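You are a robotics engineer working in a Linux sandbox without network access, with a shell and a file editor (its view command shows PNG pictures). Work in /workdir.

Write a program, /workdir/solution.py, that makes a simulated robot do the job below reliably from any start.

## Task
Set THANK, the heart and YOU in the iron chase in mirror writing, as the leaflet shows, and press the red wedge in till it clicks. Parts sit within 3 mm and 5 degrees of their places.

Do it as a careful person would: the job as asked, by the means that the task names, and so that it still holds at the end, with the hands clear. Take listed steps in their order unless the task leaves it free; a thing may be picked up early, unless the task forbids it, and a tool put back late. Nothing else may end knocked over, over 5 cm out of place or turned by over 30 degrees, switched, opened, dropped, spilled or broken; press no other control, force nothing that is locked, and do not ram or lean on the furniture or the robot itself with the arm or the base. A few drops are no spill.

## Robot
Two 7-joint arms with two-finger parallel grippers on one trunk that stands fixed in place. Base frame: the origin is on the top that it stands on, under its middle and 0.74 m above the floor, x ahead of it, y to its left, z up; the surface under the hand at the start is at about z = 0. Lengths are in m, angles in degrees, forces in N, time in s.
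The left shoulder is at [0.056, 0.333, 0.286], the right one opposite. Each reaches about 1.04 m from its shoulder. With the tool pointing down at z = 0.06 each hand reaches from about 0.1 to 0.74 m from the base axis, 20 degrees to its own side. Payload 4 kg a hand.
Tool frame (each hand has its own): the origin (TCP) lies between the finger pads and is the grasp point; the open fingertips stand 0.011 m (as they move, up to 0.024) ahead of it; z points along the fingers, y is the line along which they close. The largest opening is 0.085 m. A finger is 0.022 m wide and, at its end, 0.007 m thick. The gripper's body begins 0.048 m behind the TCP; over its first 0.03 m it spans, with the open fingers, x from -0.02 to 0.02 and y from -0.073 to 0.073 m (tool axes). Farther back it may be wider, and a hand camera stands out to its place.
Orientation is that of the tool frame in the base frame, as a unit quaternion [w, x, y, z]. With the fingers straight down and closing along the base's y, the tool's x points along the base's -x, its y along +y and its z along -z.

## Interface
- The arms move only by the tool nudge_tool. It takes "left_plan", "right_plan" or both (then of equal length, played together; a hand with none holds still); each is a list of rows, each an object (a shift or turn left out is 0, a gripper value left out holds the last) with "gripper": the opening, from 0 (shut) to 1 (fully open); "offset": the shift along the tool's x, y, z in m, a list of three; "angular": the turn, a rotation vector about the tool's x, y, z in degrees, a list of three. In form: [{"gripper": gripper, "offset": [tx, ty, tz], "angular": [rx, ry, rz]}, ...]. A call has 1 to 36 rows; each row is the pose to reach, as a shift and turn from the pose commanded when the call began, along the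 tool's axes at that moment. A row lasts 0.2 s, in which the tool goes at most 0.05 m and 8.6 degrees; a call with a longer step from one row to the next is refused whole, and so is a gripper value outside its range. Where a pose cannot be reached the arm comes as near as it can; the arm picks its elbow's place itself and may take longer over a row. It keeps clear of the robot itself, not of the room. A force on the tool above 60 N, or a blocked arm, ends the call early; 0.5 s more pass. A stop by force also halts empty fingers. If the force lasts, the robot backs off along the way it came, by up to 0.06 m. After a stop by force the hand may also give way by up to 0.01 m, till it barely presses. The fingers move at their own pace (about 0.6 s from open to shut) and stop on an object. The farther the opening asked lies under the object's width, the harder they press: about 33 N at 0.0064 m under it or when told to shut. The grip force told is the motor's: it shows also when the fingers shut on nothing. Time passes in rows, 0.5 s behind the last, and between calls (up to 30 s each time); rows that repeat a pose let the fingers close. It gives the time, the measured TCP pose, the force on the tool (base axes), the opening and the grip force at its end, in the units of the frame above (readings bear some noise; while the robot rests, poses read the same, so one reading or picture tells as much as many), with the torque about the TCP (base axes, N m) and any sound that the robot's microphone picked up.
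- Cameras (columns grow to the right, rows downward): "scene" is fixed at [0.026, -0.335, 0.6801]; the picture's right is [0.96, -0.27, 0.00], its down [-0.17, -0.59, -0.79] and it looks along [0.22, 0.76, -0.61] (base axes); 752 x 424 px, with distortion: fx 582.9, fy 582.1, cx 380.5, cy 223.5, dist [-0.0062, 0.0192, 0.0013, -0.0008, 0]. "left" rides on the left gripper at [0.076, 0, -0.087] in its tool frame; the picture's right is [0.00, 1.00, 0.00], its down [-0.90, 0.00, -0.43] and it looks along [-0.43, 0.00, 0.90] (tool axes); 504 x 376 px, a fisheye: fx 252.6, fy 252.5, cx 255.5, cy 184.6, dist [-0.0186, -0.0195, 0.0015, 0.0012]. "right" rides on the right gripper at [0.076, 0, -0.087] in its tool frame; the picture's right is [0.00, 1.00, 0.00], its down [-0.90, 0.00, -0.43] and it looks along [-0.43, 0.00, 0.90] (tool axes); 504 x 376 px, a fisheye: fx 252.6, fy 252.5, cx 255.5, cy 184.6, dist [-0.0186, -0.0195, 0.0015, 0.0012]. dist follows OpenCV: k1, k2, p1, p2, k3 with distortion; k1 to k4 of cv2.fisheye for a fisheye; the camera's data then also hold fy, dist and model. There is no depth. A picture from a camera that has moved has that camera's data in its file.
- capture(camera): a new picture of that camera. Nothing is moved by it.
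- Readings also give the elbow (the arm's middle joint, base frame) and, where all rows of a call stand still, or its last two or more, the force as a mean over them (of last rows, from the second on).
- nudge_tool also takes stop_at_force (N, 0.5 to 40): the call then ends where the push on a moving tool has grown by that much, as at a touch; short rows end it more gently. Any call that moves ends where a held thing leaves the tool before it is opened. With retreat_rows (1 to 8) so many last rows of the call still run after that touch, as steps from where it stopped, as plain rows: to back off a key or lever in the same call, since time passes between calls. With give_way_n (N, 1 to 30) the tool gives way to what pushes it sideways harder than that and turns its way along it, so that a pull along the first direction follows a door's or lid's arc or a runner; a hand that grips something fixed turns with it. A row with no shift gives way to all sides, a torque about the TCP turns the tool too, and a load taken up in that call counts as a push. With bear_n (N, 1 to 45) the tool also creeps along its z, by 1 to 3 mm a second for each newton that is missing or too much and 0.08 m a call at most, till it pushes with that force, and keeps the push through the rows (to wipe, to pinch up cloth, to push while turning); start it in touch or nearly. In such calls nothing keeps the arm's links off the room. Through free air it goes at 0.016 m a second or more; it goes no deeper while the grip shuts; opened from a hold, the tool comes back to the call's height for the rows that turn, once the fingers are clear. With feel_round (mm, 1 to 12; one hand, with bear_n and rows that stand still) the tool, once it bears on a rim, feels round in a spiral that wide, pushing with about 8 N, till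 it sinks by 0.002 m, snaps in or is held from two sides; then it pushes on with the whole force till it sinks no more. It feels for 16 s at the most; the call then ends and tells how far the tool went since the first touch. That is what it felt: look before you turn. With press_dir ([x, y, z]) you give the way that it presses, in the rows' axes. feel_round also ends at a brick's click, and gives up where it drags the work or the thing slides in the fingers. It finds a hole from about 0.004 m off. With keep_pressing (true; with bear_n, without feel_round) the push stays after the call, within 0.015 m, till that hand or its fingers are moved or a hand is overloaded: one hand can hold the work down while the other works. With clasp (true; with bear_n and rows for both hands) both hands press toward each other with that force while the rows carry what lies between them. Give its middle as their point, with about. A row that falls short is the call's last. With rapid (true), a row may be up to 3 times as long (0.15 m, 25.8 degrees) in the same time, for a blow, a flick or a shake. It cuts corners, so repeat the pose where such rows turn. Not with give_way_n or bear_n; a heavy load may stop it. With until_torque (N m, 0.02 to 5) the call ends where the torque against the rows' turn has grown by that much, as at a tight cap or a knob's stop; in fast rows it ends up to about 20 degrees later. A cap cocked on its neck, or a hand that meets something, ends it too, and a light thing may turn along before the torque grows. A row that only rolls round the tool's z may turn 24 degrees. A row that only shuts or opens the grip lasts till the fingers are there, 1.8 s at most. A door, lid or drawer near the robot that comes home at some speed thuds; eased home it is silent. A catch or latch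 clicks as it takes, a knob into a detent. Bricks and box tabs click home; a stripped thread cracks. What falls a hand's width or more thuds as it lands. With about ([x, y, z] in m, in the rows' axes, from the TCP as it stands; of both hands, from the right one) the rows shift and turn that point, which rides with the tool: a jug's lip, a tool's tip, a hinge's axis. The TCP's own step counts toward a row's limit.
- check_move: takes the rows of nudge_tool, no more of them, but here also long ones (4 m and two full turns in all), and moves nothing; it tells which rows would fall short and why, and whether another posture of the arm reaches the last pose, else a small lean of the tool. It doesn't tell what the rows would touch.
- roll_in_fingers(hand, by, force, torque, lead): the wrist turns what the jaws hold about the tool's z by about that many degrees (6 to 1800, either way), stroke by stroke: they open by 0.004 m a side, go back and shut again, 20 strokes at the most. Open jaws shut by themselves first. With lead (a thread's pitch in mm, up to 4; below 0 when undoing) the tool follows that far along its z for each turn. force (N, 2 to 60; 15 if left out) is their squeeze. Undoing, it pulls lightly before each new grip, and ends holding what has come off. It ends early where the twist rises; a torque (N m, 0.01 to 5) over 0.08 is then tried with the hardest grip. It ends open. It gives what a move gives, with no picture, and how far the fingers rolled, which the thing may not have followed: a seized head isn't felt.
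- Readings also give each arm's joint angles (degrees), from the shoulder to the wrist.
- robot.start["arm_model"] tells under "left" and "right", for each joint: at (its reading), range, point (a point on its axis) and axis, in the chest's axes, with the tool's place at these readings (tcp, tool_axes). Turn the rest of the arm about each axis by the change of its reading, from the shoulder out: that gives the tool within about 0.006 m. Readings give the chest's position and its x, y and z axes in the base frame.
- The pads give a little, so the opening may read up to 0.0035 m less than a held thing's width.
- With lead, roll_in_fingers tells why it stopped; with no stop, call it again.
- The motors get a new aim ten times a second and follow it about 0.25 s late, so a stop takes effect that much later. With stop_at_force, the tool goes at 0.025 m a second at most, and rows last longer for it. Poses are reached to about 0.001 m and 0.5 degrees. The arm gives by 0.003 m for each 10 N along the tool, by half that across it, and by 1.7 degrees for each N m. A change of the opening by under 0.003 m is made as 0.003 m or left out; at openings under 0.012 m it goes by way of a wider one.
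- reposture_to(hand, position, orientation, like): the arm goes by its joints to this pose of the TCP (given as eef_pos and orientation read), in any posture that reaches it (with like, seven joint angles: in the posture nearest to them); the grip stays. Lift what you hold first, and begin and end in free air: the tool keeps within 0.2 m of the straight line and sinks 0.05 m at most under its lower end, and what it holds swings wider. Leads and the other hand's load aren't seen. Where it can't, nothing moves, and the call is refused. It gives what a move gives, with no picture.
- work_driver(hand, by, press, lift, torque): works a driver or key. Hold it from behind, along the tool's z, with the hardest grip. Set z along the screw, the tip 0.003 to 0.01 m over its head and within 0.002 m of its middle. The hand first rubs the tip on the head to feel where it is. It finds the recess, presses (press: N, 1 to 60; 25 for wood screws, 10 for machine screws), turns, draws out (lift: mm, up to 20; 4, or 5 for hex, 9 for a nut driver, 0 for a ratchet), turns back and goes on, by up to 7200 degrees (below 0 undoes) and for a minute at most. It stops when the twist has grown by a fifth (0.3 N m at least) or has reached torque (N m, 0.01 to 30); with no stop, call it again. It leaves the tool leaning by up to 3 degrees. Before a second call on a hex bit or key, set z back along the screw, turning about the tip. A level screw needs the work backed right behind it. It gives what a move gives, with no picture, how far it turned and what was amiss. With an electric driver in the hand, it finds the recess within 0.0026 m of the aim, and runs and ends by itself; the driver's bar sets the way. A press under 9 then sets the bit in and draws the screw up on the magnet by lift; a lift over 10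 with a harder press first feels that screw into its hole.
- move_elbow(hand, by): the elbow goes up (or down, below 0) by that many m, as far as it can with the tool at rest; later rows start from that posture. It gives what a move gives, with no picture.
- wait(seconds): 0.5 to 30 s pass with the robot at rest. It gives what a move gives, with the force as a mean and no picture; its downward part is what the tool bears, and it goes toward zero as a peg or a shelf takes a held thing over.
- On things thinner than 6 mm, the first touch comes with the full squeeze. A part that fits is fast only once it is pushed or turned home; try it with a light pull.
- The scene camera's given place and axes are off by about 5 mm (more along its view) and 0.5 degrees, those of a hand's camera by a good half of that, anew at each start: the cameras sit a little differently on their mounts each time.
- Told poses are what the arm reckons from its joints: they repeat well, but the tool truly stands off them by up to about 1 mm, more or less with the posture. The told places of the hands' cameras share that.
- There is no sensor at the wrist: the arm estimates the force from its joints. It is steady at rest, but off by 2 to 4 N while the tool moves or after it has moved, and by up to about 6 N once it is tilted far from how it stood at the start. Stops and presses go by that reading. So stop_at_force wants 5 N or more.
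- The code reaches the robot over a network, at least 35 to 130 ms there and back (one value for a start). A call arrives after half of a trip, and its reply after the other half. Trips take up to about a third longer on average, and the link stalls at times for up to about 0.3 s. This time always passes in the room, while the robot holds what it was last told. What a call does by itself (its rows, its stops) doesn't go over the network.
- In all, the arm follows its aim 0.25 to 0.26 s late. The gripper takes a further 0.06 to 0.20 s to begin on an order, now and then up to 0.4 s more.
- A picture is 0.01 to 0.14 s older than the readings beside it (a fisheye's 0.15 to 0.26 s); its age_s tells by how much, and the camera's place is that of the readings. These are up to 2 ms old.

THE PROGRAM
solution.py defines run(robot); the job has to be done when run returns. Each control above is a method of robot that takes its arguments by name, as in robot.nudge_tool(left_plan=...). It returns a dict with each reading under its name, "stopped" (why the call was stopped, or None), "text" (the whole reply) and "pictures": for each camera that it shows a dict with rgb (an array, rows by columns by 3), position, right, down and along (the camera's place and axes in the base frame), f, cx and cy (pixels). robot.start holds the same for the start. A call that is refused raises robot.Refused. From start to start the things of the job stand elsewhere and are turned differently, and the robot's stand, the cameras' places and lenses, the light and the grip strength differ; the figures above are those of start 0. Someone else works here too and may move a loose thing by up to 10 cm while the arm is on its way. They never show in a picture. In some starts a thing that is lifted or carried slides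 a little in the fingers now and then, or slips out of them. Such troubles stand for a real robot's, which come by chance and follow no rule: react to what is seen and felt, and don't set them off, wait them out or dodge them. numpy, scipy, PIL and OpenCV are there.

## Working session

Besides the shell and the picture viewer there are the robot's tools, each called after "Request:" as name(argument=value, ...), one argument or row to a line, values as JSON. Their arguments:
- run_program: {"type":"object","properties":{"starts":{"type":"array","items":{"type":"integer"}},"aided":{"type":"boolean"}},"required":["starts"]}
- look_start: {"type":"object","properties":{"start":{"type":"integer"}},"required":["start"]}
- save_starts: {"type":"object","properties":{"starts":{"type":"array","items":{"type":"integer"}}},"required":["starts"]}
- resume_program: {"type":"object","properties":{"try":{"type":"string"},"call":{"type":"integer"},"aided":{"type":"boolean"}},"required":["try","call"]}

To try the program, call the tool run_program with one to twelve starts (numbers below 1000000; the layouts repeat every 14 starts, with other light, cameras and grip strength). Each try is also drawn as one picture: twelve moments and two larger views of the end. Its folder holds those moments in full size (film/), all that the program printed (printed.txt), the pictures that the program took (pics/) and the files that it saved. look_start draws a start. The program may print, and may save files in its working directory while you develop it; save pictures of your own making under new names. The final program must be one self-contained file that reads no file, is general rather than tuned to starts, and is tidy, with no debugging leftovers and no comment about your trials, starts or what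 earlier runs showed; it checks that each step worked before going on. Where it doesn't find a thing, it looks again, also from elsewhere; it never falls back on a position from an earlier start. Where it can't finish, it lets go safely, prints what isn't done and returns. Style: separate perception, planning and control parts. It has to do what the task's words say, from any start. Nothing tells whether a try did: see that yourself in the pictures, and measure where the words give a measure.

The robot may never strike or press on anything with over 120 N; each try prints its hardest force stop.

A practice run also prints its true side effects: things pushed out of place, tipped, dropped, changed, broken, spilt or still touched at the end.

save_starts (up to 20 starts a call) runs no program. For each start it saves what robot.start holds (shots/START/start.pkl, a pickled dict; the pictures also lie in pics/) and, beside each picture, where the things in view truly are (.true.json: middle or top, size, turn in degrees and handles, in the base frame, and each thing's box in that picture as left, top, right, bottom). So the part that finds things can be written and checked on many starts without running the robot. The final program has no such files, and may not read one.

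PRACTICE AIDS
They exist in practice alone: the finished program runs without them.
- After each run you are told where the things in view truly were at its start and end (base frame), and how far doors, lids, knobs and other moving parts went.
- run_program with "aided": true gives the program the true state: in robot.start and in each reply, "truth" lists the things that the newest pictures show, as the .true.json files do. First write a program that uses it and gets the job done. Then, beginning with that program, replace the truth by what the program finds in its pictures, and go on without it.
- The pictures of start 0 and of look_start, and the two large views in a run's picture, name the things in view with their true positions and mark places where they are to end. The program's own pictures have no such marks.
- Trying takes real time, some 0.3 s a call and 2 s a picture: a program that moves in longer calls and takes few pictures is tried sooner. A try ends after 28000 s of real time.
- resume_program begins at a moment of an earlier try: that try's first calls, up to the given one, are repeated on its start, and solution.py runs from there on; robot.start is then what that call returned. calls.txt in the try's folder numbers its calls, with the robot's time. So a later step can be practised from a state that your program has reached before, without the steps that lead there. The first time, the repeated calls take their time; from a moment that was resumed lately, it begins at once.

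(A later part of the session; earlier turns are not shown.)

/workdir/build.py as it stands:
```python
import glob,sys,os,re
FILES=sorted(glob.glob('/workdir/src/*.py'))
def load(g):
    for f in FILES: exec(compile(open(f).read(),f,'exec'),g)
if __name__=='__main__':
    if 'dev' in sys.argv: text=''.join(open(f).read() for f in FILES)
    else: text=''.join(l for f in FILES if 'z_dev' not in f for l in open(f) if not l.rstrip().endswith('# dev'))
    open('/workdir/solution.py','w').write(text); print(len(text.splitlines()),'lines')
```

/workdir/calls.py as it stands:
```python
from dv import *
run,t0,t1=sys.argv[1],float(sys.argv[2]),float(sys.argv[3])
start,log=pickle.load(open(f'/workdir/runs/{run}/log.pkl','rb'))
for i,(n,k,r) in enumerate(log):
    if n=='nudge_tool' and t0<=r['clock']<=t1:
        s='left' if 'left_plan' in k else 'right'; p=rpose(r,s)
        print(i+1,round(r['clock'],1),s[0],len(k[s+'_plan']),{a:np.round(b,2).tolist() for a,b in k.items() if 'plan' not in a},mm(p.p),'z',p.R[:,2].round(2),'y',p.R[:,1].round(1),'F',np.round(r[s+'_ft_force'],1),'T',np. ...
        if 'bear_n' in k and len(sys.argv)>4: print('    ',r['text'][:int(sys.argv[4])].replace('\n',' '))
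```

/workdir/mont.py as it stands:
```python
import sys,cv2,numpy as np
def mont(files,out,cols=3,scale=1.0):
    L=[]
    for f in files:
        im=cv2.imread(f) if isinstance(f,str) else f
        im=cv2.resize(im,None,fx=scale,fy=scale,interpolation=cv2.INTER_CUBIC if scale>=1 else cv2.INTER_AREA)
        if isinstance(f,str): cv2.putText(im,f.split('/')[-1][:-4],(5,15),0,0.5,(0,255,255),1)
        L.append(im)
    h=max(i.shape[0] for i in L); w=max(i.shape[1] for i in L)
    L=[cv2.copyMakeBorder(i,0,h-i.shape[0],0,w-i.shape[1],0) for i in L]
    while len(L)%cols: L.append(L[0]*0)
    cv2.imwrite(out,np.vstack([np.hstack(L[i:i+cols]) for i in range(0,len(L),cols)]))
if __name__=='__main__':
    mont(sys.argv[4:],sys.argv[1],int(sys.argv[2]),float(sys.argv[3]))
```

```bash
cd /workdir && cat src/m_job.py src/z_dev.py
```

```text
# ======================================================================================================
# Control: handling the pieces
# ======================================================================================================

ENTRY_GAP = 2.5 * MM  # a letter goes down this far from its neighbour and is then slid up to it
ENTRY_TRIES = np.array([0, 1, -1, 2, -2, 3, -3]) * 0.7 * MM  # sideways, while it lands on the rim
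CHANNEL_DEPTH = CHASE_RIM - CHASE_FLOOR
PRESSES = (20, 30, 38, 45)


class Upset(Exception):
    """Something went otherwise than planned; the job goes on from what is then seen."""


class Stuck(Exception):
    """The job can't be finished."""


class Hands:
    """Both arms, of which one works while the other rests."""

    def __init__(self, robot):
        self.arms = {side: Arm(robot, side) for side in SIDES}
        self.arm, self.scene = self.arms["right"], None
        self.held, self.step = None, None  # the piece in the fingers, and the step with which it was taken up

    def way_to(self, end, *onward):
        """A way that is clear of the scene and that the robot can follow, together with any legs after it."""
        ways = clear_ways(self.arm.side, self.arm.aim, end, self.arm.parts, obstacles(self.scene))
        return next((way for way in ways if self.arm.can_follow(way, *onward)), None)

    def go(self, way, rest=3):
        arrived = self.arm.follow(way, rest=rest)
        self.check_hold()
        if not arrived:
            raise Upset("the arm was stopped on its way")

    def travel(self, pose):
        way = self.way_to(pose)
        if way:
            self.go(way)
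        return bool(way)

    def rise(self):
        """Takes the hand straight up, clear of the pieces."""
        lowest = min(box.moved(self.arm.pose).corners()[:, 2].min() for box in self.arm.parts)
        if lowest < CARRY_HEIGHT - 5 * MM:
            self.arm.follow([self.arm.aim.shifted(UP * (CARRY_HEIGHT - lowest))], step=15 * MM)

    def park(self):
        resting = from_heading(self.arm.side, *RESTING[self.arm.side])
        if not near(self.arm.aim, resting, 10 * MM, 5 * DEG) and not self.travel(resting):
            self.arm.follow([self.arm.aim.shifted(UP * 0.1)])
            self.travel(resting)

    def use(self, side):
        if side != self.arm.side:
            self.park()
            self.arm = self.arms[side]
        return self.arm

    def view_from(self, point, direction, distance, leeway):
        """A picture of the point from about that direction; None if no hand gets there."""
        options = viewpoints(point, direction, distance, leeway, obstacles(self.scene), self.arm.side)
        for side, pose in [option for option in options if option[0] == self.arm.side or not self.held][:12]:
            self.use(side)
            if self.travel(pose):
                return self.arm.look()
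        return None

    def take_in(self, view):
        if self.scene.chase_gone(view):
            self.lose_chase()
        self.scene.take_in(view)
        return view

    def look(self):
        return self.take_in(self.arm.look())

    def lose_chase(self):
        self.scene.chase = None
        raise Upset("the chase isn't where it was")

    def check_hold(self):
        if self.held and self.arm.width < self.arm.opening + 3 * MM:
            self.scene.last_seen[self.held.name] = np.r_[self.arm.pose.to_world(self.arm.load.pose.p)[:2], 20 * MM]
            name, self.held, self.arm.load = self.held.name, None, None
            raise Upset(f"{name} slipped out of the fingers")

    def first_possible(self, piece, steps):
        """The first of the steps whose moves the robot can all make, and the way to its start."""
        unreachable = set()
        for step in itertools.islice((step for step in steps if (step.side, step.grasp) not in unreachable), 60):
            arm = self.use(step.side)
            arm.set_opening(step.grasp.width + FINGER_ROOM)
            tool, down = piece.fit.pose * step.grasp.tool, step.place.pose * step.grasp.tool
            way = self.way_to(backed_off(tool), [tool])
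            carry = swing_between(step.side, raised(tool, piece.fit.box), raised(down, step.place.box))
            if not way:
                unreachable.add((step.side, step.grasp))
            elif arm.can_follow(way + [tool], carry + [down]):
                return step, way
        return None, None

    def pick(self, piece, step, way):
        """Takes the piece up, unless the look from just above it shows it to be otherwise than thought."""
        arm, scene, grasp, was_set = self.arm, self.scene, step.grasp, self.scene.is_set(piece)
        self.go(way)
        if not scene.confirm(piece, self.look()) or scene.is_set(piece) != was_set:
            return False
        tool = piece.fit.pose * grasp.tool
        if clearance(*stacked([tool]), grasping_parts(grasp.width), obstacles(scene, piece))[0] < -1.5 * MM:
            return False
        arm.settle_at(backed_off(tool))
        short = arm.feel_to(tool)
        if short > 2.5 * MM:
            short = arm.feel_to(tool, 10)
        if short < 2.5 * MM:
            arm.settle_at(tool)
            arm.set_opening(grasp.width - 10 * MM)
        note("picked", piece, arm, tool, short)  # dev
        if abs(arm.width - grasp.width) > (2.5 * MM if piece.read else 6 * MM):
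            arm.set_opening(grasp.width + FINGER_ROOM)
            arm.follow([backed_off(tool)], step=15 * MM, rest=3)
            piece.doubt([])
            piece.misses += 1
            scene.confirm(piece, self.look())
            raise Upset(f"the grasp of {piece.name} missed")
        arm.opening = min(arm.opening, arm.width - 7 * MM)
        scene.remove(piece)
        self.held, self.step, arm.load = piece, step, Fit(piece.fit.shape, grasp.tool.inverse())
        self.go([tool.shifted(UP * 10 * MM), raised(tool, piece.fit.box)], rest=0)
        return True

    def tool_for(self, pose):
        """The tool pose that puts the held piece at this pose."""
        return pose * self.arm.load.pose.inverse()

    def deliver(self, places):
        """Puts the held piece down at the first of the places where that works."""
        for place in itertools.islice(filter(self.room_at, places), 25):
            if self.travel(raised(self.tool_for(place.pose), place.box)) and self.lower(place):
                return
        raise Stuck(f"there is nowhere to put {self.held.name} down")

    def room_at(self, place):
        tool, things = self.tool_for(place.pose), obstacles(self.scene)
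        free = place.level == CHASE_FLOOR or all(
            other.fit.box.distance(place.pose.p) > 22 * MM for other in self.scene.pieces)
        return free and clearance(*stacked([tool]), grasping_parts(self.step.grasp.width), things)[0] > -1.2 * MM

    def lower(self, place):
        """From above the place, checks the hold and the place, sets the piece down there and lets go.
        A piece that has slid in the fingers isn't set in the chase before it has been taken anew."""
        arm, scene, piece, in_chase = self.arm, self.scene, self.held, place.level == CHASE_FLOOR
        view = self.look()
        slid = scene.slid_hold(view, arm.pose, arm.load)
        if slid:
            arm.load.pose = slid
            piece.slides += 1
            if in_chase and piece.slides < 3:
                return False
        if in_chase:
            if not scene.measure_chase([view]):
                self.lose_chase()
            slots = Fit(place.shape, scene.slot(piece.name)).twins()
            place = replace(place, pose=min(slots, key=place.pose.angle_to))
        if not self.room_at(place):
            return False
        if not (self.enter_channel(place) if in_chase else self.touch_down(place)):
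            self.rise()
            self.check_hold()
            return False
        piece.fit = replace(place, pose=laid_flat(place.shape, arm.pose * arm.load.pose, place.level))
        piece.views, piece.looks, piece.misses, piece.moves = [], [], 0, piece.moves + 1
        scene.pieces.append(piece)
        self.let_go()
        scene.confirm(piece, self.look())
        return True

    def let_go(self):
        arm = self.arm
        self.held = arm.load = None
        arm.set_opening(self.step.grasp.width + FINGER_ROOM)
        away = backed_off(arm.aim)
        arm.follow([arm.aim.shifted((away.p - arm.aim.p) / 3)], step=8 * MM)
        arm.follow([away], rest=3)

    def touch_down(self, place):
        """Lowers the held piece till it touches the mat; how high an unread or slid one stands isn't known exactly."""
        tool, exact = self.tool_for(place.pose), self.held.read and not self.held.slides
        self.arm.settle_at(raised(tool, place.box))
        for force in (6, 10):
            self.arm.feel_to(tool.shifted(-UP * (1 if exact else 3) * MM), force)
            self.check_hold()
            note("touch", self.arm, tool)  # dev
            if self.arm.pose.p[2] < tool.p[2] + 8 * MM:
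                return True
        return False

    def enter_channel(self, place):
        """Lowers the held piece to the chase's floor a little off its neighbour and slides it home."""
        arm, scene, name = self.arm, self.scene, self.held.name
        home, (along, across) = self.tool_for(place.pose), scene.chase.R.T[:2]
        gap = 0 if name == LINE[-1] else ENTRY_GAP
        for aside in arm.entry_aside + ENTRY_TRIES:
            entry = home.shifted(across * aside - along * gap)
            over_rim = entry.shifted(UP * (CHANNEL_DEPTH + 2.5 * MM))
            arm.settle_at(Pose((*entry.p[:2], max(arm.pose.p[2], over_rim.p[2])), entry.R))
            if arm.pose.p[2] < over_rim.p[2] + MM or arm.feel_to(over_rim) < 2 * MM:
                arm.settle_at(over_rim)
                note("over rim", arm, over_rim)  # dev
                arm.feel_to(entry, 6)
            self.check_hold()
            note("entry", arm, entry, aside, gap)  # dev
            if 3 * MM < arm.pose.p[2] - entry.p[2] < 8 * MM:
                arm.feel_to(entry, 12)
                self.check_hold()
            height = arm.pose.p[2] - entry.p[2]
            if height < 6.5 * MM:
                arm.entry_aside = np.clip((arm.entry_aside + aside) / 2, -MM, MM)
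                if gap:
                    arm.follow([arm.aim.shifted(along * ((home.p - arm.pose.p) @ along))], step=1.5 * MM, rest=1)
                    note("slid", arm, home)  # dev
                return True
            if gap and height > CHANNEL_DEPTH + 6 * MM:
                gap += 2.5 * MM
            arm.follow([arm.aim.shifted(UP * 3.5 * MM)], rest=1)
        return False

    def press(self, wedge):
        """Presses the wedge down with shut fingertips, harder by steps, till it clicks."""
        for side, tool in pressing_poses(self.scene, wedge)[:12]:
            arm = self.use(side)
            arm.set_opening(0)
            above = tool.shifted(UP * 25 * MM)
            way = self.way_to(above, [tool])
            if way:
                break
        else:
            raise Stuck("the wedge can't be reached to press it")
        self.go(way)
        self.look()
        arm.settle_at(above)
        for force in (7, 10):
            if arm.pose.p[2] > tool.p[2] + 3 * MM:
                arm.feel_to(tool, force)
        note("on wedge", arm, tool)  # dev
        for force in PRESSES:
            if self.clicked or not -6 * MM < arm.pose.p[2] - tool.p[2] < 8 * MM:
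                break
            arm.follow([arm.aim], rest=7, bear_n=force, press_dir=(-UP @ arm.aim.R).tolist())
            note("pressed", arm, tool, force)  # dev
            arm.aim = arm.pose
        arm.follow([arm.aim.shifted(UP * 70 * MM)], step=12 * MM, rest=2)
        arm.aim = arm.pose

    @property
    def clicked(self):
        return any(word in arm.heard for arm in self.arms.values() for word in ("snap", "click"))

    def withdraw(self):
        """Leaves the hands empty and clear of the work; what is still held is lowered till it rests."""
        arm = self.arm
        if self.held:
            arm.feel_to(arm.pose.shifted(-UP * arm.load.box.moved(arm.pose).corners()[:, 2].min()))
            self.let_go()
        self.rise()
        if self.scene:
            self.park()


# ======================================================================================================
# Control: the job
# ======================================================================================================

MOST_ACTIONS = 150


class Job:
    def __init__(self, robot):
        self.robot, self.hands = robot, Hands(robot)
        self.overviews = []
        self.surveys = self.searches = self.presses = 0
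        self.stations = []  # those not yet visited in the present search
        self.proofread = False

    @property
    def scene(self):
        return self.hands.scene

    def do(self):
        for _ in range(MOST_ACTIONS):
            try:
                if self.next_action():
                    return
            except Upset as upset:
                print(f"Going on after a mishap: {upset}.")
                self.hands.rise()
        raise Stuck("it took too many tries")

    def next_action(self):
        """Does the next thing that the scene calls for. Tells whether the job is done."""
        scene, hands = self.scene, self.hands
        if scene is None:
            self.find_workplace()
        elif scene.chase is None:
            self.survey()
        elif hands.held:
            hands.deliver(Routes(scene, hands.held).stages_for(hands.step))
        elif scene.still_to_set():
            self.work_on(scene.still_to_set()[0])
        else:
            return self.lock()
        return False

    def work_on(self, name):
        scene, last = self.scene, name == LINE[-1]
        piece, unread = scene.named(name), [piece for piece in scene.pieces if not piece.read]
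        note("action", self, name)  # dev
        self.proofread = self.proofread and last
        if last and not self.proofread:
            self.inspect_line()
            self.proofread = True
        elif piece:
            self.searches, self.stations = 0, []
            self.bring(piece)
        elif unread:
            self.read(sorted(unread, key=lambda piece: piece.name != name))
        else:
            self.search(name)

    def find_workplace(self):
        """Finds the board and the leaflet, in the first pictures or else in more from high up."""
        hands, views = self.hands, self.overviews
        views += [hands.arms[camera].view_of(picture) if camera in SIDES else View(picture, np.zeros(6))
                  for camera, picture in self.robot.start.get("pictures", {}).items()]
        board, more = find_board(views) if views else None, self.views_from_above()
        while board is None:
            views.append(next(more, None))
            if views[-1] is None:
                raise Stuck("the board wasn't found")
            board = find_board(views)
        hands.scene = Scene(board, find_leaflet(views, board))
        for side in SIDES:
            hands.use(side)

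    def views_from_above(self):
        yield View(self.robot.capture(camera="scene")["pictures"]["scene"], np.zeros(6))
        for side, bearings in (("left", (30, -20, 65)), ("right", (60, 30, -30, 5))):
            arm = self.hands.arms[side]
            for bearing in bearings:
                way = swing_between(side, arm.aim, from_heading(side, bearing * DEG, 0.33, 0.36, 0, 0, 0))
                if arm.can_follow(way) and arm.follow(way, rest=3):
                    yield arm.look()

    def survey(self):
        """Goes over the board, measures the cameras' mounts against the mat and finds the chase and the pieces."""
        hands, rough = self.hands, self.scene.board
        if self.surveys == 8:
            raise Stuck("the chase wasn't found")
        stations = survey_stations(rough, self.surveys)
        self.surveys += 1
        views = list(filter(None, (hands.view_from(*station, 0.21, 50 * DEG) for station in stations)))
        board = views and calibrate(views, rough, [arm.mount for arm in hands.arms.values()])
        chase = board and find_chase(views, board)
        if chase:
            chase, _ = fit_chase(views, chase, [], (5, 4, 3, 2), 5 * MM)
            hands.scene = Scene(board, find_leaflet(self.overviews + views, board), chase)
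            hands.scene.add_pieces(views)

    def look_at(self, point, direction, distance, leeway):
        view = self.hands.view_from(point, direction, distance, leeway)
        return view and self.hands.take_in(view)

    def read(self, pieces):
        """Looks closer at one of the unread pieces; when looks don't help, moves one whose face is hidden."""
        for piece in pieces:
            direction = next_look(piece)
            if direction is not None:
                piece.looks.append(direction)
                view = self.look_at(piece.fit.pose.p, direction, 0.155, 32 * DEG)
                if view:
                    self.scene.confirm(piece, view)
                return
        for piece in pieces:
            if piece.upright and self.scene.named(piece.name) is None:
                piece.read = True
                return
        if not any(self.move(piece, may_set=False, may_turn_over=piece.moves > 0)
                   for piece in pieces if not piece.upright):
            self.scene.remove(pieces[0])

    def search(self, name):
        """Looks at one more place for a missing piece, beginning where it was last seen."""
        scene = self.scene
        if not self.stations:
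            if self.searches == 3:
                raise Stuck(f"{name} wasn't found")
            self.searches += 1
            last = scene.last_seen.get(name, scene.board.p)
            stations = sorted(survey_stations(scene.board, self.searches), key=lambda s: np.linalg.norm(s[0] - last))
            self.stations = [(last, direction_of(bearing * DEG, 15 * DEG)) for bearing in (60, -60)] + stations
        self.look_at(*self.stations.pop(0), 0.21 + 0.02 * self.searches, 50 * DEG)
        if not self.stations and scene.named(name) is None:
            view = self.look_at(scene.slot(name).p, direction_of(scene.chase.yaw, 40 * DEG), 0.17, 45 * DEG)
            if view:
                scene.try_slot(name, view)

    def bring(self, piece):
        """Moves a piece on towards its slot, after clearing away what lies there or keeps the fingers from it."""
        scene = self.scene
        if piece.moves > 9 or piece.misses > 7:
            raise Stuck(f"{piece.name} can't be {'taken up' if piece.misses else 'set'}")
        if self.clear_away(in_the_way(scene, piece)) or self.move(piece, may_set=piece.fit.level is not None):
            return
        piece.misses += 1
        if piece.misses == 1 or not self.clear_away(crowding(scene, piece)):
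            piece.doubt(piece.views[-1:])

    def clear_away(self, pieces):
        """Moves one of these pieces aside; spare letters stay where they are. Tells whether there was one to try."""
        return any(self.move(piece, may_set=False) for piece in pieces if not piece.spare)

    def move(self, piece, may_set, may_turn_over=True):
        """Makes the next step of a piece's way. Tells whether there was one to try."""
        hands, routes = self.hands, Routes(self.scene, piece, may_turn_over)
        step, way = hands.first_possible(piece, routes.steps(may_set))
        note("step", piece, step)  # dev
        if step and hands.pick(piece, step, way):
            for arm in hands.arms.values():
                arm.heard = ""
            hands.deliver(itertools.chain([step.place], routes.stages_for(step)))
        return step is not None

    def lock(self):
        """Presses the wedge in and looks the line over. Tells whether it has clicked and all is in its place."""
        if not self.hands.clicked:
            if self.presses == 4:
                raise Stuck("the wedge doesn't click")
            self.presses += 1
            self.hands.press(self.scene.named(LINE[-1]))
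        self.inspect_line()
        return self.hands.clicked and not self.scene.still_to_set()

    def inspect_line(self):
        """Reads and measures all that stands in the chase anew."""
        scene, direction = self.scene, direction_of(self.scene.chase.yaw + 150 * DEG, 10 * DEG)
        views = list(filter(None, (self.look_at(scene.chase.to_world((x * MM, 0, 30 * MM)), direction, 0.17, 45 * DEG)
                                   for x in (70, 0, -70))))
        if views:
            scene.measure_chase(views)
            for piece in [piece for piece in scene.pieces if piece.fit.level == CHASE_FLOOR]:
                if piece in scene.pieces:
                    piece.views = list(views)
                    scene.identify(piece)
        note("line", scene)  # dev

    def undone(self):
        missing = self.scene.still_to_set() if self.scene and self.scene.chase else LINE
        return [f"{name} isn't set" for name in missing] + ["the wedge hasn't clicked"] * (not self.hands.clicked)


def run(robot):
    job = Job(robot)
    try:
        job.do()
        print("The line is set and the wedge has clicked in.")
    except (Stuck, robot.Refused) as trouble:
        print(f"Stopped because {trouble}. Not done: {', '.join(job.undone()) or 'the last check'}.")
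    try:
        job.hands.withdraw()
    except (Upset, robot.Refused) as trouble:
        print(f"The hand didn't get back to its resting place: {trouble}.")


# dev
import pickle, time, os
CLOCK = [0.0]
def mm(x, d=1): return np.round(np.asarray(x) / MM, d).tolist()
def rel(a, b):
    return f"d{mm(b.to_local(a.p))} r{np.round(turn_vector(b.R.T @ a.R) / DEG, 1).tolist()}"
def desc(f): return f"{f.shape.name}{mm(f.pose.p, 0)} up{np.round(f.pose.R[2], 1).tolist()} y{f.pose.yaw / DEG:.0f} L{None if f.level is None else round(f.level / MM)}"
HOOK = [None]; LOG = ["log.txt"]
def note(kind, *a):
    if HOOK[0]: HOOK[0](kind, *a)
    t = ""
    if kind == "identify":
        p, fits, patches = a; b = p.fit; r = next((f for f in fits if not f.agrees_with(b)), b)
        t = f"{desc(b)} n{len(patches)} miss{missed_share(patches, b):.2f} rival {r.shape.name} {r.doubt / b.doubt:.2f}"
    elif kind == "gone": t = f"{desc(a[0].fit)} {np.round(a[1:], 2)}"
    elif kind == "unseen": t = desc(a[0].fit)
    elif kind == "confirm": t = f"{a[0].name} {rel(a[1].pose, a[0].fit.pose)} miss{missed_share(a[2], a[1]):.2f} vis{a[2][0].visible:.2f}"
    elif kind == "chase": t = f"{rel(a[1], a[0])} share{a[2]:.2f}"
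    elif kind == "hold":
        shape, pose, fit, c0, patches = a
        t = f"{shape.name} {rel(fit.pose, pose)} cost {fit.cost:.0f}/{c0:.0f}"
    elif kind == "stopped": t = f"{a[0].side} {mm(a[0].pose.p - a[1].p)} F{np.round(a[0].reading('ft_force'), 1).tolist()} {str(a[0].reply['stopped'])[:110]}"
    elif kind == "check":
        if "every row is in reach" in a[0]["text"]: return
        t = a[0]["text"][:160].replace("\n", " ")
    elif kind == "picked": t = f"{a[0].name} err{mm(a[1].pose.p - a[2].p)} short{a[3] / MM:.1f} w{a[1].width / MM:.1f}"
    elif kind in ("touch", "over rim", "entry", "slid", "on wedge", "pressed"):
        t = f"err{mm(a[0].pose.p - a[1].p)} a{a[0].pose.angle_to(a[1]) / DEG:.1f} F{np.round(a[0].reading('ft_force'), 1).tolist()} {[round(float(x), 4) for x in a[2:]]} {a[0].heard}"
    elif kind == "action": t = f"--- {a[1]} pieces {''.join((p.name[0].lower() if len(p.name) > 1 else p.name) + ('' if p.read else '?') for p in a[0].scene.pieces)}"
    elif kind == "step":
        p, s = a
        t = f"{desc(p.fit)} none" if s is None else f"{desc(p.fit)} {s.side} w{s.grasp.width / MM:.0f} tilt {angle_between((p.fit.pose * s.grasp.tool).R[:, 2], -UP) / DEG:.0f}>{angle_between((s.place.pose * s.grasp.tool).R[:, 2], -UP) / DEG:.0f} to {desc(s.place)}"
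    elif kind == "line": t = " ".join(f"{p.name}{mm(a[0].slot(p.name).to_local(p.fit.pose.p)[:2])}" for p in a[0].pieces if p.name in LINE)
    else: t = str(a)
    with open(LOG[0], "a") as f: print(f"{CLOCK[0]:.0f} {kind}: {t}", file=f)
class Recorder:
    def __init__(self, robot):
        self.robot, self.start, self.Refused, self.log = robot, robot.start, robot.Refused, []
    def __getattr__(self, name):
        def call(**k):
            r = getattr(self.robot, name)(**k); self.log.append((name, k, r)); CLOCK[0] = r.get("clock", CLOCK[0]); return r
        return call
    def save(self):
        if not getattr(self.robot, "replay", False) is True: pickle.dump((self.start, self.log), open("log.pkl", "wb"))
_run = run
def run(robot):
    r = Recorder(robot)
    try: _run(r)
    finally: r.save()
```

```bash
cd /workdir && grep -v "identify" runs/013_start37/log.txt | sed -n 1,90p | cut -c1-200; cat dv.py | head -80
```

```text
52 action: --- T pieces w?hK?YONTSKUEA
79 step: T[126.0, 7.0, 12.0] up[0.0, 0.0, 1.0] y169 L0 right w28 tilt 0>0 to T[256.0, 201.0, 25.0] up[0.0, 0.0, 1.0] y-90 L14
83 confirm: T d[0.4, 0.3, 0.0] r[0.0, 0.0, 0.0] miss0.04 vis0.85
89 picked: T err[-0.0, 0.6, 1.0] short0.7 w27.9
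94 hold: T d[0.4, 0.0, 0.3] r[0.0, -5.3, 0.0] cost 20/28
94 chase: d[0.0, 0.0, 0.0] r[0.0, 0.0, 0.0] share0.92
98 over rim: err[0.2, -0.3, 0.4] a0.4 F[2.3, 0.6, 1.3] [] 
99 entry: err[0.3, 0.2, 1.1] a0.3 F[2.2, 0.4, 3.0] [0.0, 0.0025] 
100 slid: err[0.1, 1.4, 1.0] a0.4 F[2.5, 4.4, 0.6] [] 
104 confirm: T d[0.8, -0.1, -0.0] r[0.0, -0.0, 0.1] miss0.08 vis0.92
104 action: --- H pieces w?hK?YONSKUEAT
107 confirm: wedge d[-0.1, -0.8, 0.0] r[0.0, 0.0, -0.3] miss0.02 vis0.93
107 action: --- H pieces whK?YONSKUEAT
107 action: --- H pieces whK?YONSKUEAT
107 step: K[130.0, 348.0, 10.0] up[1.0, 0.0, 0.0] y0 L0 right w28 tilt 30>30 to K[261.0, 104.0, 20.0] up[1.0, 0.0, 0.0] y0 L9
116 confirm: K d[0.0, -0.2, 0.6] r[0.8, 0.0, 0.0] miss0.07 vis0.98
124 picked: K err[0.7, -0.3, -0.2] short0.4 w27.9
132 hold: K d[-1.8, -0.0, -0.8] r[-0.0, -12.3, 0.0] cost 63/67
136 stopped: right [0.3, 0.1, 3.0] F[1.8, -0.2, 1.3] stopped in row 10 (right hand): the force on the tool changed by as much as was asked; the commanded pose now 
136 touch: err[0.3, 0.1, 0.0] a0.3 F[1.8, -0.2, 1.3] [] 
139 confirm: K d[-0.0, 0.9, 1.5] r[-0.4, -0.0, -0.0] miss0.01 vis0.92
139 action: --- H pieces whYONSKUEATK?
148 confirm: K d[-0.0, -0.6, -0.1] r[-0.7, 0.0, 0.0] miss0.06 vis0.93
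148 action: --- H pieces whYONSKUEATK?
148 step: K[262.0, 103.0, 20.0] up[1.0, 0.0, 0.0] y106 L9 right w28 tilt 45>45 to K[336.0, 224.0, 20.0] up[0.0, 0.0, 1.0] y180 L9
152 confirm: K d[0.0, -0.2, -0.7] r[-1.2, -0.0, -0.0] miss0.06 vis0.90
152 action: --- H pieces whYONSKUEATK?
152 step: K[262.0, 103.0, 20.0] up[1.0, -0.0, -0.0] y-74 L9 right w28 tilt 45>45 to K[336.0, 224.0, 20.0] up[0.0, 0.0, 1.0] y180 L9
157 confirm: K d[0.0, 0.0, 1.0] r[-1.5, 0.0, 0.0] miss0.06 vis0.90
157 action: --- H pieces whYONSKUEATK?
157 step: K[262.0, 103.0, 20.0] up[1.0, 0.0, 0.0] y106 L9 right w28 tilt 45>45 to K[336.0, 224.0, 20.0] up[0.0, 0.0, 1.0] y180 L9
161 confirm: K d[-0.0, 0.0, 1.1] r[-0.9, -0.0, -0.0] miss0.07 vis0.90
161 action: --- H pieces whYONSKUEATK?
161 step: K[262.0, 103.0, 20.0] up[1.0, -0.0, -0.0] y-74 L9 right w28 tilt 45>45 to K[336.0, 224.0, 20.0] up[0.0, 0.0, 1.0] y180 L9
166 confirm: K d[0.0, -0.0, 0.9] r[-1.3, 0.0, 0.0] miss0.07 vis0.90
166 action: --- H pieces whYONSKUEATK?
166 step: K[262.0, 103.0, 20.0] up[1.0, 0.0, 0.0] y106 L9 right w28 tilt 45>45 to K[336.0, 224.0, 20.0] up[0.0, 0.0, 1.0] y180 L9
170 confirm: K d[-0.0, 0.0, 0.9] r[-1.3, -0.0, -0.0] miss0.07 vis0.90
170 action: --- H pieces whYONSKUEATK?
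170 step: K[262.0, 103.0, 20.0] up[1.0, -0.0, -0.0] y-74 L9 right w28 tilt 45>45 to K[336.0, 224.0, 20.0] up[0.0, 0.0, 1.0] y180 L9
175 confirm: K d[0.0, 0.0, 0.9] r[-1.2, 0.0, 0.0] miss0.07 vis0.90
175 action: --- H pieces whYONSKUEATK?
175 step: K[262.0, 103.0, 20.0] up[1.0, 0.0, 0.0] y106 L9 right w28 tilt 45>45 to K[336.0, 224.0, 20.0] up[0.0, 0.0, 1.0] y180 L9
179 confirm: K d[-0.0, -0.1, 0.8] r[-0.1, -0.0, -0.0] miss0.07 vis0.90
179 action: --- H pieces whYONSKUEATK?
179 step: K[262.0, 103.0, 20.0] up[1.0, -0.0, -0.0] y-74 L9 right w28 tilt 45>45 to K[336.0, 224.0, 20.0] up[0.0, 0.0, 1.0] y180 L9
184 confirm: K d[0.0, 0.1, 1.0] r[-1.3, 0.0, 0.0] miss0.07 vis0.90
184 action: --- H pieces whYONSKUEATK?
184 step: K[262.0, 103.0, 20.0] up[1.0, 0.0, 0.0] y106 L9 right w28 tilt 45>45 to K[336.0, 224.0, 20.0] up[0.0, 0.0, 1.0] y180 L9
188 confirm: K d[-0.0, 0.1, 1.0] r[-1.2, -0.0, -0.0] miss0.07 vis0.90
188 action: --- H pieces whYONSKUEATK?
188 step: K[262.0, 103.0, 20.0] up[1.0, -0.0, -0.0] y-74 L9 right w28 tilt 45>45 to K[336.0, 224.0, 20.0] up[0.0, 0.0, 1.0] y180 L9
192 confirm: K d[0.0, 0.0, 0.9] r[-1.3, 0.0, 0.0] miss0.07 vis0.90
192 action: --- H pieces whYONSKUEATK?
192 step: K[262.0, 103.0, 20.0] up[1.0, 0.0, 0.0] y106 L9 right w28 tilt 45>45 to K[336.0, 224.0, 20.0] up[0.0, 0.0, 1.0] y180 L9
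197 confirm: K d[-0.0, 0.0, 0.9] r[-1.3, -0.0, -0.0] miss0.06 vis0.90
197 action: --- H pieces whYONSKUEATK?
197 step: K[262.0, 103.0, 20.0] up[1.0, -0.0, -0.0] y-74 L9 right w28 tilt 45>45 to K[336.0, 224.0, 20.0] up[0.0, 0.0, 1.0] y180 L9
201 confirm: K d[0.0, -0.0, 1.0] r[-1.3, 0.0, 0.0] miss0.07 vis0.90
201 action: --- H pieces whYONSKUEATK?
201 step: K[262.0, 103.0, 20.0] up[1.0, 0.0, 0.0] y106 L9 right w28 tilt 45>45 to K[336.0, 224.0, 20.0] up[0.0, 0.0, 1.0] y180 L9
206 confirm: K d[-0.0, 0.0, 1.6] r[0.3, 0.0, 0.0] miss0.07 vis0.90
206 action: --- H pieces whYONSKUEATK?
206 step: K[262.0, 103.0, 20.0] up[1.0, -0.0, -0.0] y-74 L9 right w28 tilt 45>45 to K[336.0, 224.0, 20.0] up[0.0, 0.0, 1.0] y180 L9
210 confirm: K d[0.0, -0.0, 1.0] r[-1.4, 0.0, 0.0] miss0.06 vis0.90
210 action: --- H pieces whYONSKUEATK?
210 step: K[262.0, 103.0, 20.0] up[1.0, 0.0, 0.0] y106 L9 right w28 tilt 45>45 to K[336.0, 224.0, 20.0] up[0.0, 0.0, 1.0] y180 L9
214 confirm: K d[-0.0, 0.1, 1.0] r[-0.9, -0.0, -0.0] miss0.06 vis0.90
214 action: --- H pieces whYONSKUEATK?
214 step: K[262.0, 103.0, 20.0] up[1.0, -0.0, -0.0] y-74 L9 right w28 tilt 45>45 to K[336.0, 224.0, 20.0] up[0.0, 0.0, 1.0] y180 L9
219 confirm: K d[0.0, -0.0, 1.0] r[-1.4, 0.0, 0.0] miss0.07 vis0.90
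219 action: --- H pieces whYONSKUEATK?
219 step: K[262.0, 103.0, 20.0] up[1.0, 0.0, 0.0] y106 L9 right w28 tilt 45>45 to K[336.0, 224.0, 20.0] up[0.0, 0.0, 1.0] y180 L9
224 confirm: K d[-0.0, 0.0, 0.9] r[-1.3, -0.0, -0.0] miss0.07 vis0.90
224 action: --- H pieces whYONSKUEATK?
224 step: K[262.0, 103.0, 20.0] up[1.0, -0.0, -0.0] y-74 L9 right w28 tilt 45>45 to K[336.0, 224.0, 20.0] up[0.0, 0.0, 1.0] y180 L9
228 confirm: K d[0.0, 0.1, 1.0] r[-1.2, 0.0, 0.0] miss0.07 vis0.90
228 action: --- H pieces whYONSKUEATK?
228 step: K[262.0, 103.0, 20.0] up[1.0, 0.0, 0.0] y106 L9 right w28 tilt 45>45 to K[336.0, 224.0, 20.0] up[0.0, 0.0, 1.0] y180 L9
233 confirm: K d[-0.0, 0.0, 1.7] r[0.2, 0.0, 0.0] miss0.06 vis0.90
233 action: --- H pieces whYONSKUEATK?
233 step: K[262.0, 103.0, 20.0] up[1.0, -0.0, -0.0] y-74 L9 right w28 tilt 45>45 to K[336.0, 224.0, 20.0] up[0.0, 0.0, 1.0] y180 L9
237 confirm: K d[0.0, 0.0, 0.9] r[-1.3, 0.0, 0.0] miss0.07 vis0.90
237 action: --- H pieces whYONSKUEATK?
237 step: K[262.0, 103.0, 20.0] up[1.0, 0.0, 0.0] y106 L9 right w28 tilt 45>45 to K[336.0, 224.0, 20.0] up[0.0, 0.0, 1.0] y180 L9
242 confirm: K d[-0.0, 0.1, 1.3] r[-0.9, -0.0, -0.0] miss0.06 vis0.90
242 action: --- H pieces whYONSKUEATK?
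242 step: K[262.0, 103.0, 20.0] up[1.0, -0.0, -0.0] y-74 L9 right w28 tilt 45>45 to K[336.0, 224.0, 20.0] up[0.0, 0.0, 1.0] y180 L9
246 confirm: K d[0.0, 0.0, 1.0] r[-1.3, 0.0, 0.0] miss0.06 vis0.90
246 action: --- H pieces whYONSKUEATK?
import sys,pickle,glob,json,time; sys.path.insert(0,'/workdir')
import build; build.load(globals())
from mont import mont
LOG[0]='/dev/stdout'
np.set_printoptions(suppress=True,precision=2,linewidth=200)
def rpose(r,side):
    w,x,y,z=r[side+'_orientation']; return Pose(r[side+'_eef_pos'],Rotation.from_quat((x,y,z,w)).as_matrix())
def mkview(p,cam,read,mounts):
    if cam=='scene': v=View(p,np.zeros(6))
    else:
        t=rpose(read,cam); w=read[cam+'_gripper_width']
        v=View(p,mounts[cam],[b.moved(t) for b in gripper_boxes(w)]); v.tool=t; v.width=w
    v.cam=cam; v.tag=p.get('tag',''); return v
def newmounts(): return {'left':np.zeros(6),'right':np.zeros(6)}
def startviews(s,mounts):
    S=pickle.load(open(f'/workdir/shots/{s}/start.pkl','rb'))
    return [mkview(p,c,S,mounts) for c,p in S['pictures'].items()]
def runviews(d,mounts):
    return [mkview(p,p['cam'],p['read'],mounts) for p in pickle.load(open(f'/workdir/runs/{d}/shots.pkl','rb'))]
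def truth(s):
    T={}
    for f in glob.glob(f'/workdir/shots/{s%14}/pics/*.true.json'):
        for t in json.load(open(f))['things']:
            n=t['name']; k=n.split()[1].upper() if 'letter' in n else 'heart' if 'heart' in n else n.split()[-1]
            T[k]=t
    return T
EDG=[(i,j) for i in range(8) for j in range(i) if np.abs(CORNERS[i]-CORNERS[j]).sum()==2]
def bgr(v,k=1): return cv2.resize(v.rgb[:,:,::-1],None,fx=k,fy=k,interpolation=cv2.INTER_CUBIC)
def drawbox(im,v,b,col=(0,255,255),k=1):
    c=b.corners()
    for i,j in EDG:
        P=np.linspace(c[i],c[j],12); ok=unit(P-v.pose.p)@v.pose.R[:,2]>0.2
        if ok.sum()>1: cv2.polylines(im,[np.int32(((v.project(P[ok])+0.5)*k-0.5)*8)],False,col,1,cv2.LINE_AA,3)
RUNS={int(d.split('start')[-1]):d.split('/')[-1] for d in sorted(glob.glob('/workdir/runs/009_*')+glob.glob('/workdir/runs/011_*'))}
def dataset(s):
    import os
    m=newmounts(); V=runviews(RUNS[s],m); f=f'/workdir/v/cal{s}.pkl'
    if not os.path.exists(f):
        S=V[:3]; b=find_board(S); SV=[v for v in V[3:] if v.tag[0]=='S']
        b=calibrate(SV,b,list(m.values())); c0=find_chase(SV,b); c,ok=fit_chase(SV,c0,[],(5,4,3,2),5*MM); ok=(round(ok,2),c0.p[:2]*1e3)
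        l=find_leaflet(V,b)
        pickle.dump((b.p,b.R,c.p,c.R,l.p,l.R,m),open(f,'wb')); print(s,ok,b.p[:2]*1e3,c.p[:2]*1e3,round(c.yaw/DEG,2),l.p[:2]*1e3,round(l.yaw/DEG,1),[np.r_[x[:3]*1e3,x[3:]/DEG] for x in m.values()])
    a=pickle.load(open(f,'rb'))
    for k in m: m[k][:]=a[6][k]
    return V,Pose(a[0],a[1]),Pose(a[2],a[3]),Pose(a[4],a[5])
def ev_view(d,cache={}):
    if id(d) not in cache:
        v=View.__new__(View); v.__dict__.update(d); v.told=Pose(*d['told']); v.hand=[Box(Pose(*p),h) for p,h in d['hand']]; v.load=[Box(Pose(*p),h) for p,h in d['load']]; v.tag=''
        cache[id(d)]=(d,v)
    return cache[id(d)][1]
def ev_fit(f): return Fit(SHAPES.get(f[0],PLAIN_BLOCK),Pose(*f[1]),level=f[2])
def ev_scene(e):
    s=e['scene']; sc=Scene(Pose(*s['board']),Pose(*s['leaflet']),Pose(*s['chase']))
    sc.pieces=[Piece(ev_fit(f),[ev_view(v) for v in vs],read,moves=mv) for f,read,vs,mv in s['pieces']]
    return sc
def events(run): return pickle.load(open(f'/workdir/runs/{run}/events.pkl','rb'))
def showfit(p,fit,label=''):
    P=ground_grid(Pose(p.frame.p+p.frame.R[:,2]*p.distance,p.frame.R),(PATCH_REACH,)*2,PATCH_STEP/2)
    im=p.view.sample(p.view.rgb,p.view.project(P))[:,:,::-1].copy(); im=np.uint8(255*(im/255.)**0.55); raw=im.copy()
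    o=lambda x:np.int32(((p.outline(x)/16+0.5)/OVERSAMPLING-0.5)*2*8)
    cv2.polylines(im,[cv2.convexHull(o(fit.pose.to_world(fit.shape.body)))],True,(255,255,0),1,cv2.LINE_AA,3)
    if fit.shape.face.size and fit.pose.to_local(p.frame.p)[2]>0: cv2.polylines(im,[o(fit.pose.to_world(fit.shape.face[2]))],True,(255,0,255),1,cv2.LINE_AA,3)
    e=p.errors(fit.shape,fit.pose).reshape(PATCH_SIZE,PATCH_SIZE,-1)[:,:,:3]; s=cv2.resize(np.uint8(np.clip(128+e[:,:,::-1]*200,0,255)),im.shape[:2])
    w=cv2.resize(np.uint8(np.clip(np.dstack([1-p.weight[:,0].reshape(PATCH_SIZE,-1)/p.worth,p.seen[:,0].reshape(PATCH_SIZE,-1)*0.8,p.seen[:,0].reshape(PATCH_SIZE,-1)*0.8]),0,1)*255),im.shape[:2])
    im=np.vstack([np.hstack([raw,im]),np.hstack([w,s])]); cv2.putText(im,label,(2,12),0,0.42,(0,255,255),1); return im
```

```bash
cd /workdir && awk '$1>=104 && $1<=166' runs/013_start37/log.txt | cut -c1-200; python3 calls.py 013_start37 146 162
```

```text
104 confirm: T d[0.8, -0.1, -0.0] r[0.0, -0.0, 0.1] miss0.08 vis0.92
104 identify: T[256.0, 201.0, 26.0] up[-0.0, 0.0, 1.0] y-88 L14 n1 miss0.08 rival Y 2.82
104 action: --- H pieces w?hK?YONSKUEAT
107 confirm: wedge d[-0.1, -0.8, 0.0] r[0.0, 0.0, -0.3] miss0.02 vis0.93
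107 identify: wedge[392.0, 10.0, 19.0] up[0.0, 0.0, 1.0] y53 L9 n3 miss0.02 rival wedge 1.64
107 action: --- H pieces whK?YONSKUEAT
107 action: --- H pieces whK?YONSKUEAT
107 step: K[130.0, 348.0, 10.0] up[1.0, 0.0, 0.0] y0 L0 right w28 tilt 30>30 to K[261.0, 104.0, 20.0] up[1.0, 0.0, 0.0] y0 L9
116 confirm: K d[0.0, -0.2, 0.6] r[0.8, 0.0, 0.0] miss0.07 vis0.98
116 identify: K[129.0, 347.0, 10.0] up[1.0, 0.0, 0.0] y0 L0 n4 miss0.04 rival N 1.05
124 picked: K err[0.7, -0.3, -0.2] short0.4 w27.9
132 identify: heart[237.0, -182.0, 14.0] up[0.0, 1.0, 0.0] y-24 L0 n1 miss0.52 rival heart 1.01
132 hold: K d[-1.8, -0.0, -0.8] r[-0.0, -12.3, 0.0] cost 63/67
136 stopped: right [0.3, 0.1, 3.0] F[1.8, -0.2, 1.3] stopped in row 10 (right hand): the force on the tool changed by as much as was asked; the commanded pose now 
136 touch: err[0.3, 0.1, 0.0] a0.3 F[1.8, -0.2, 1.3] [] 
139 identify: heart[239.0, -183.0, 14.0] up[0.0, 1.0, 0.0] y49 L0 n1 miss0.52 rival heart 1.01
139 confirm: K d[-0.0, 0.9, 1.5] r[-0.4, -0.0, -0.0] miss0.01 vis0.92
139 identify: K[262.0, 103.0, 20.0] up[1.0, -0.0, -0.0] y-74 L9 n1 miss0.01 rival K 1.02
139 action: --- H pieces whYONSKUEATK?
148 confirm: K d[-0.0, -0.6, -0.1] r[-0.7, 0.0, 0.0] miss0.06 vis0.93
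148 identify: K[262.0, 103.0, 20.0] up[1.0, 0.0, 0.0] y106 L9 n2 miss0.03 rival K 0.80
148 action: --- H pieces whYONSKUEATK?
148 step: K[262.0, 103.0, 20.0] up[1.0, 0.0, 0.0] y106 L9 right w28 tilt 45>45 to K[336.0, 224.0, 20.0] up[0.0, 0.0, 1.0] y180 L9
152 confirm: K d[0.0, -0.2, -0.7] r[-1.2, -0.0, -0.0] miss0.06 vis0.90
152 identify: K[262.0, 103.0, 20.0] up[1.0, -0.0, -0.0] y-74 L9 n3 miss0.04 rival H 0.98
152 action: --- H pieces whYONSKUEATK?
152 step: K[262.0, 103.0, 20.0] up[1.0, -0.0, -0.0] y-74 L9 right w28 tilt 45>45 to K[336.0, 224.0, 20.0] up[0.0, 0.0, 1.0] y180 L9
157 confirm: K d[0.0, 0.0, 1.0] r[-1.5, 0.0, 0.0] miss0.06 vis0.90
157 identify: K[262.0, 103.0, 20.0] up[1.0, 0.0, 0.0] y106 L9 n4 miss0.04 rival H 1.00
157 action: --- H pieces whYONSKUEATK?
157 step: K[262.0, 103.0, 20.0] up[1.0, 0.0, 0.0] y106 L9 right w28 tilt 45>45 to K[336.0, 224.0, 20.0] up[0.0, 0.0, 1.0] y180 L9
161 confirm: K d[-0.0, 0.0, 1.1] r[-0.9, -0.0, -0.0] miss0.07 vis0.90
161 identify: K[262.0, 103.0, 20.0] up[1.0, -0.0, -0.0] y-74 L9 n4 miss0.04 rival H 0.98
161 action: --- H pieces whYONSKUEATK?
161 step: K[262.0, 103.0, 20.0] up[1.0, -0.0, -0.0] y-74 L9 right w28 tilt 45>45 to K[336.0, 224.0, 20.0] up[0.0, 0.0, 1.0] y180 L9
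166 confirm: K d[0.0, -0.0, 0.9] r[-1.3, 0.0, 0.0] miss0.07 vis0.90
166 identify: K[262.0, 103.0, 20.0] up[1.0, 0.0, 0.0] y106 L9 n4 miss0.04 rival H 1.01
166 action: --- H pieces whYONSKUEATK?
166 step: K[262.0, 103.0, 20.0] up[1.0, 0.0, 0.0] y106 L9 right w28 tilt 45>45 to K[336.0, 224.0, 20.0] up[0.0, 0.0, 1.0] y180 L9
82 146.1 r 24 {} [258.0, 98.0, 91.3] z [-0.39  0.17 -0.9 ] y [-0.3 -1.  -0.1] F [ 0.9 -0.4  1.7] T [-0.07 -0.19  0.17] w 40.0  
83 147.6 r 5 {} [262.3, 102.2, 92.1] z [-0.43  0.25 -0.87] y [-0.5 -0.9  0. ] F [ 3.  -0.2 -0.9] T [0.11 0.09 0.22] w 40.0  
87 152.2 r 6 {} [277.3, 94.2, 84.0] z [-0.62  0.34 -0.71] y [-0.5 -0.9  0. ] F [1.  1.4 0.2] T [-0.07 -0.11  0.3 ] w 40.0  
91 156.6 r 4 {} [277.4, 94.5, 83.2] z [-0.62  0.34 -0.71] y [-0.5 -0.9  0. ] F [ 0.8 -0.2 -0.4] T [ 0.13 -0.01  0.12] w 40.0  
95 161.3 r 4 {} [277.4, 94.5, 83.2] z [-0.62  0.34 -0.71] y [-0.5 -0.9  0. ] F [ 0.8 -0.3 -0.3] T [ 0.12 -0.05  0.12] w 40.0  
```

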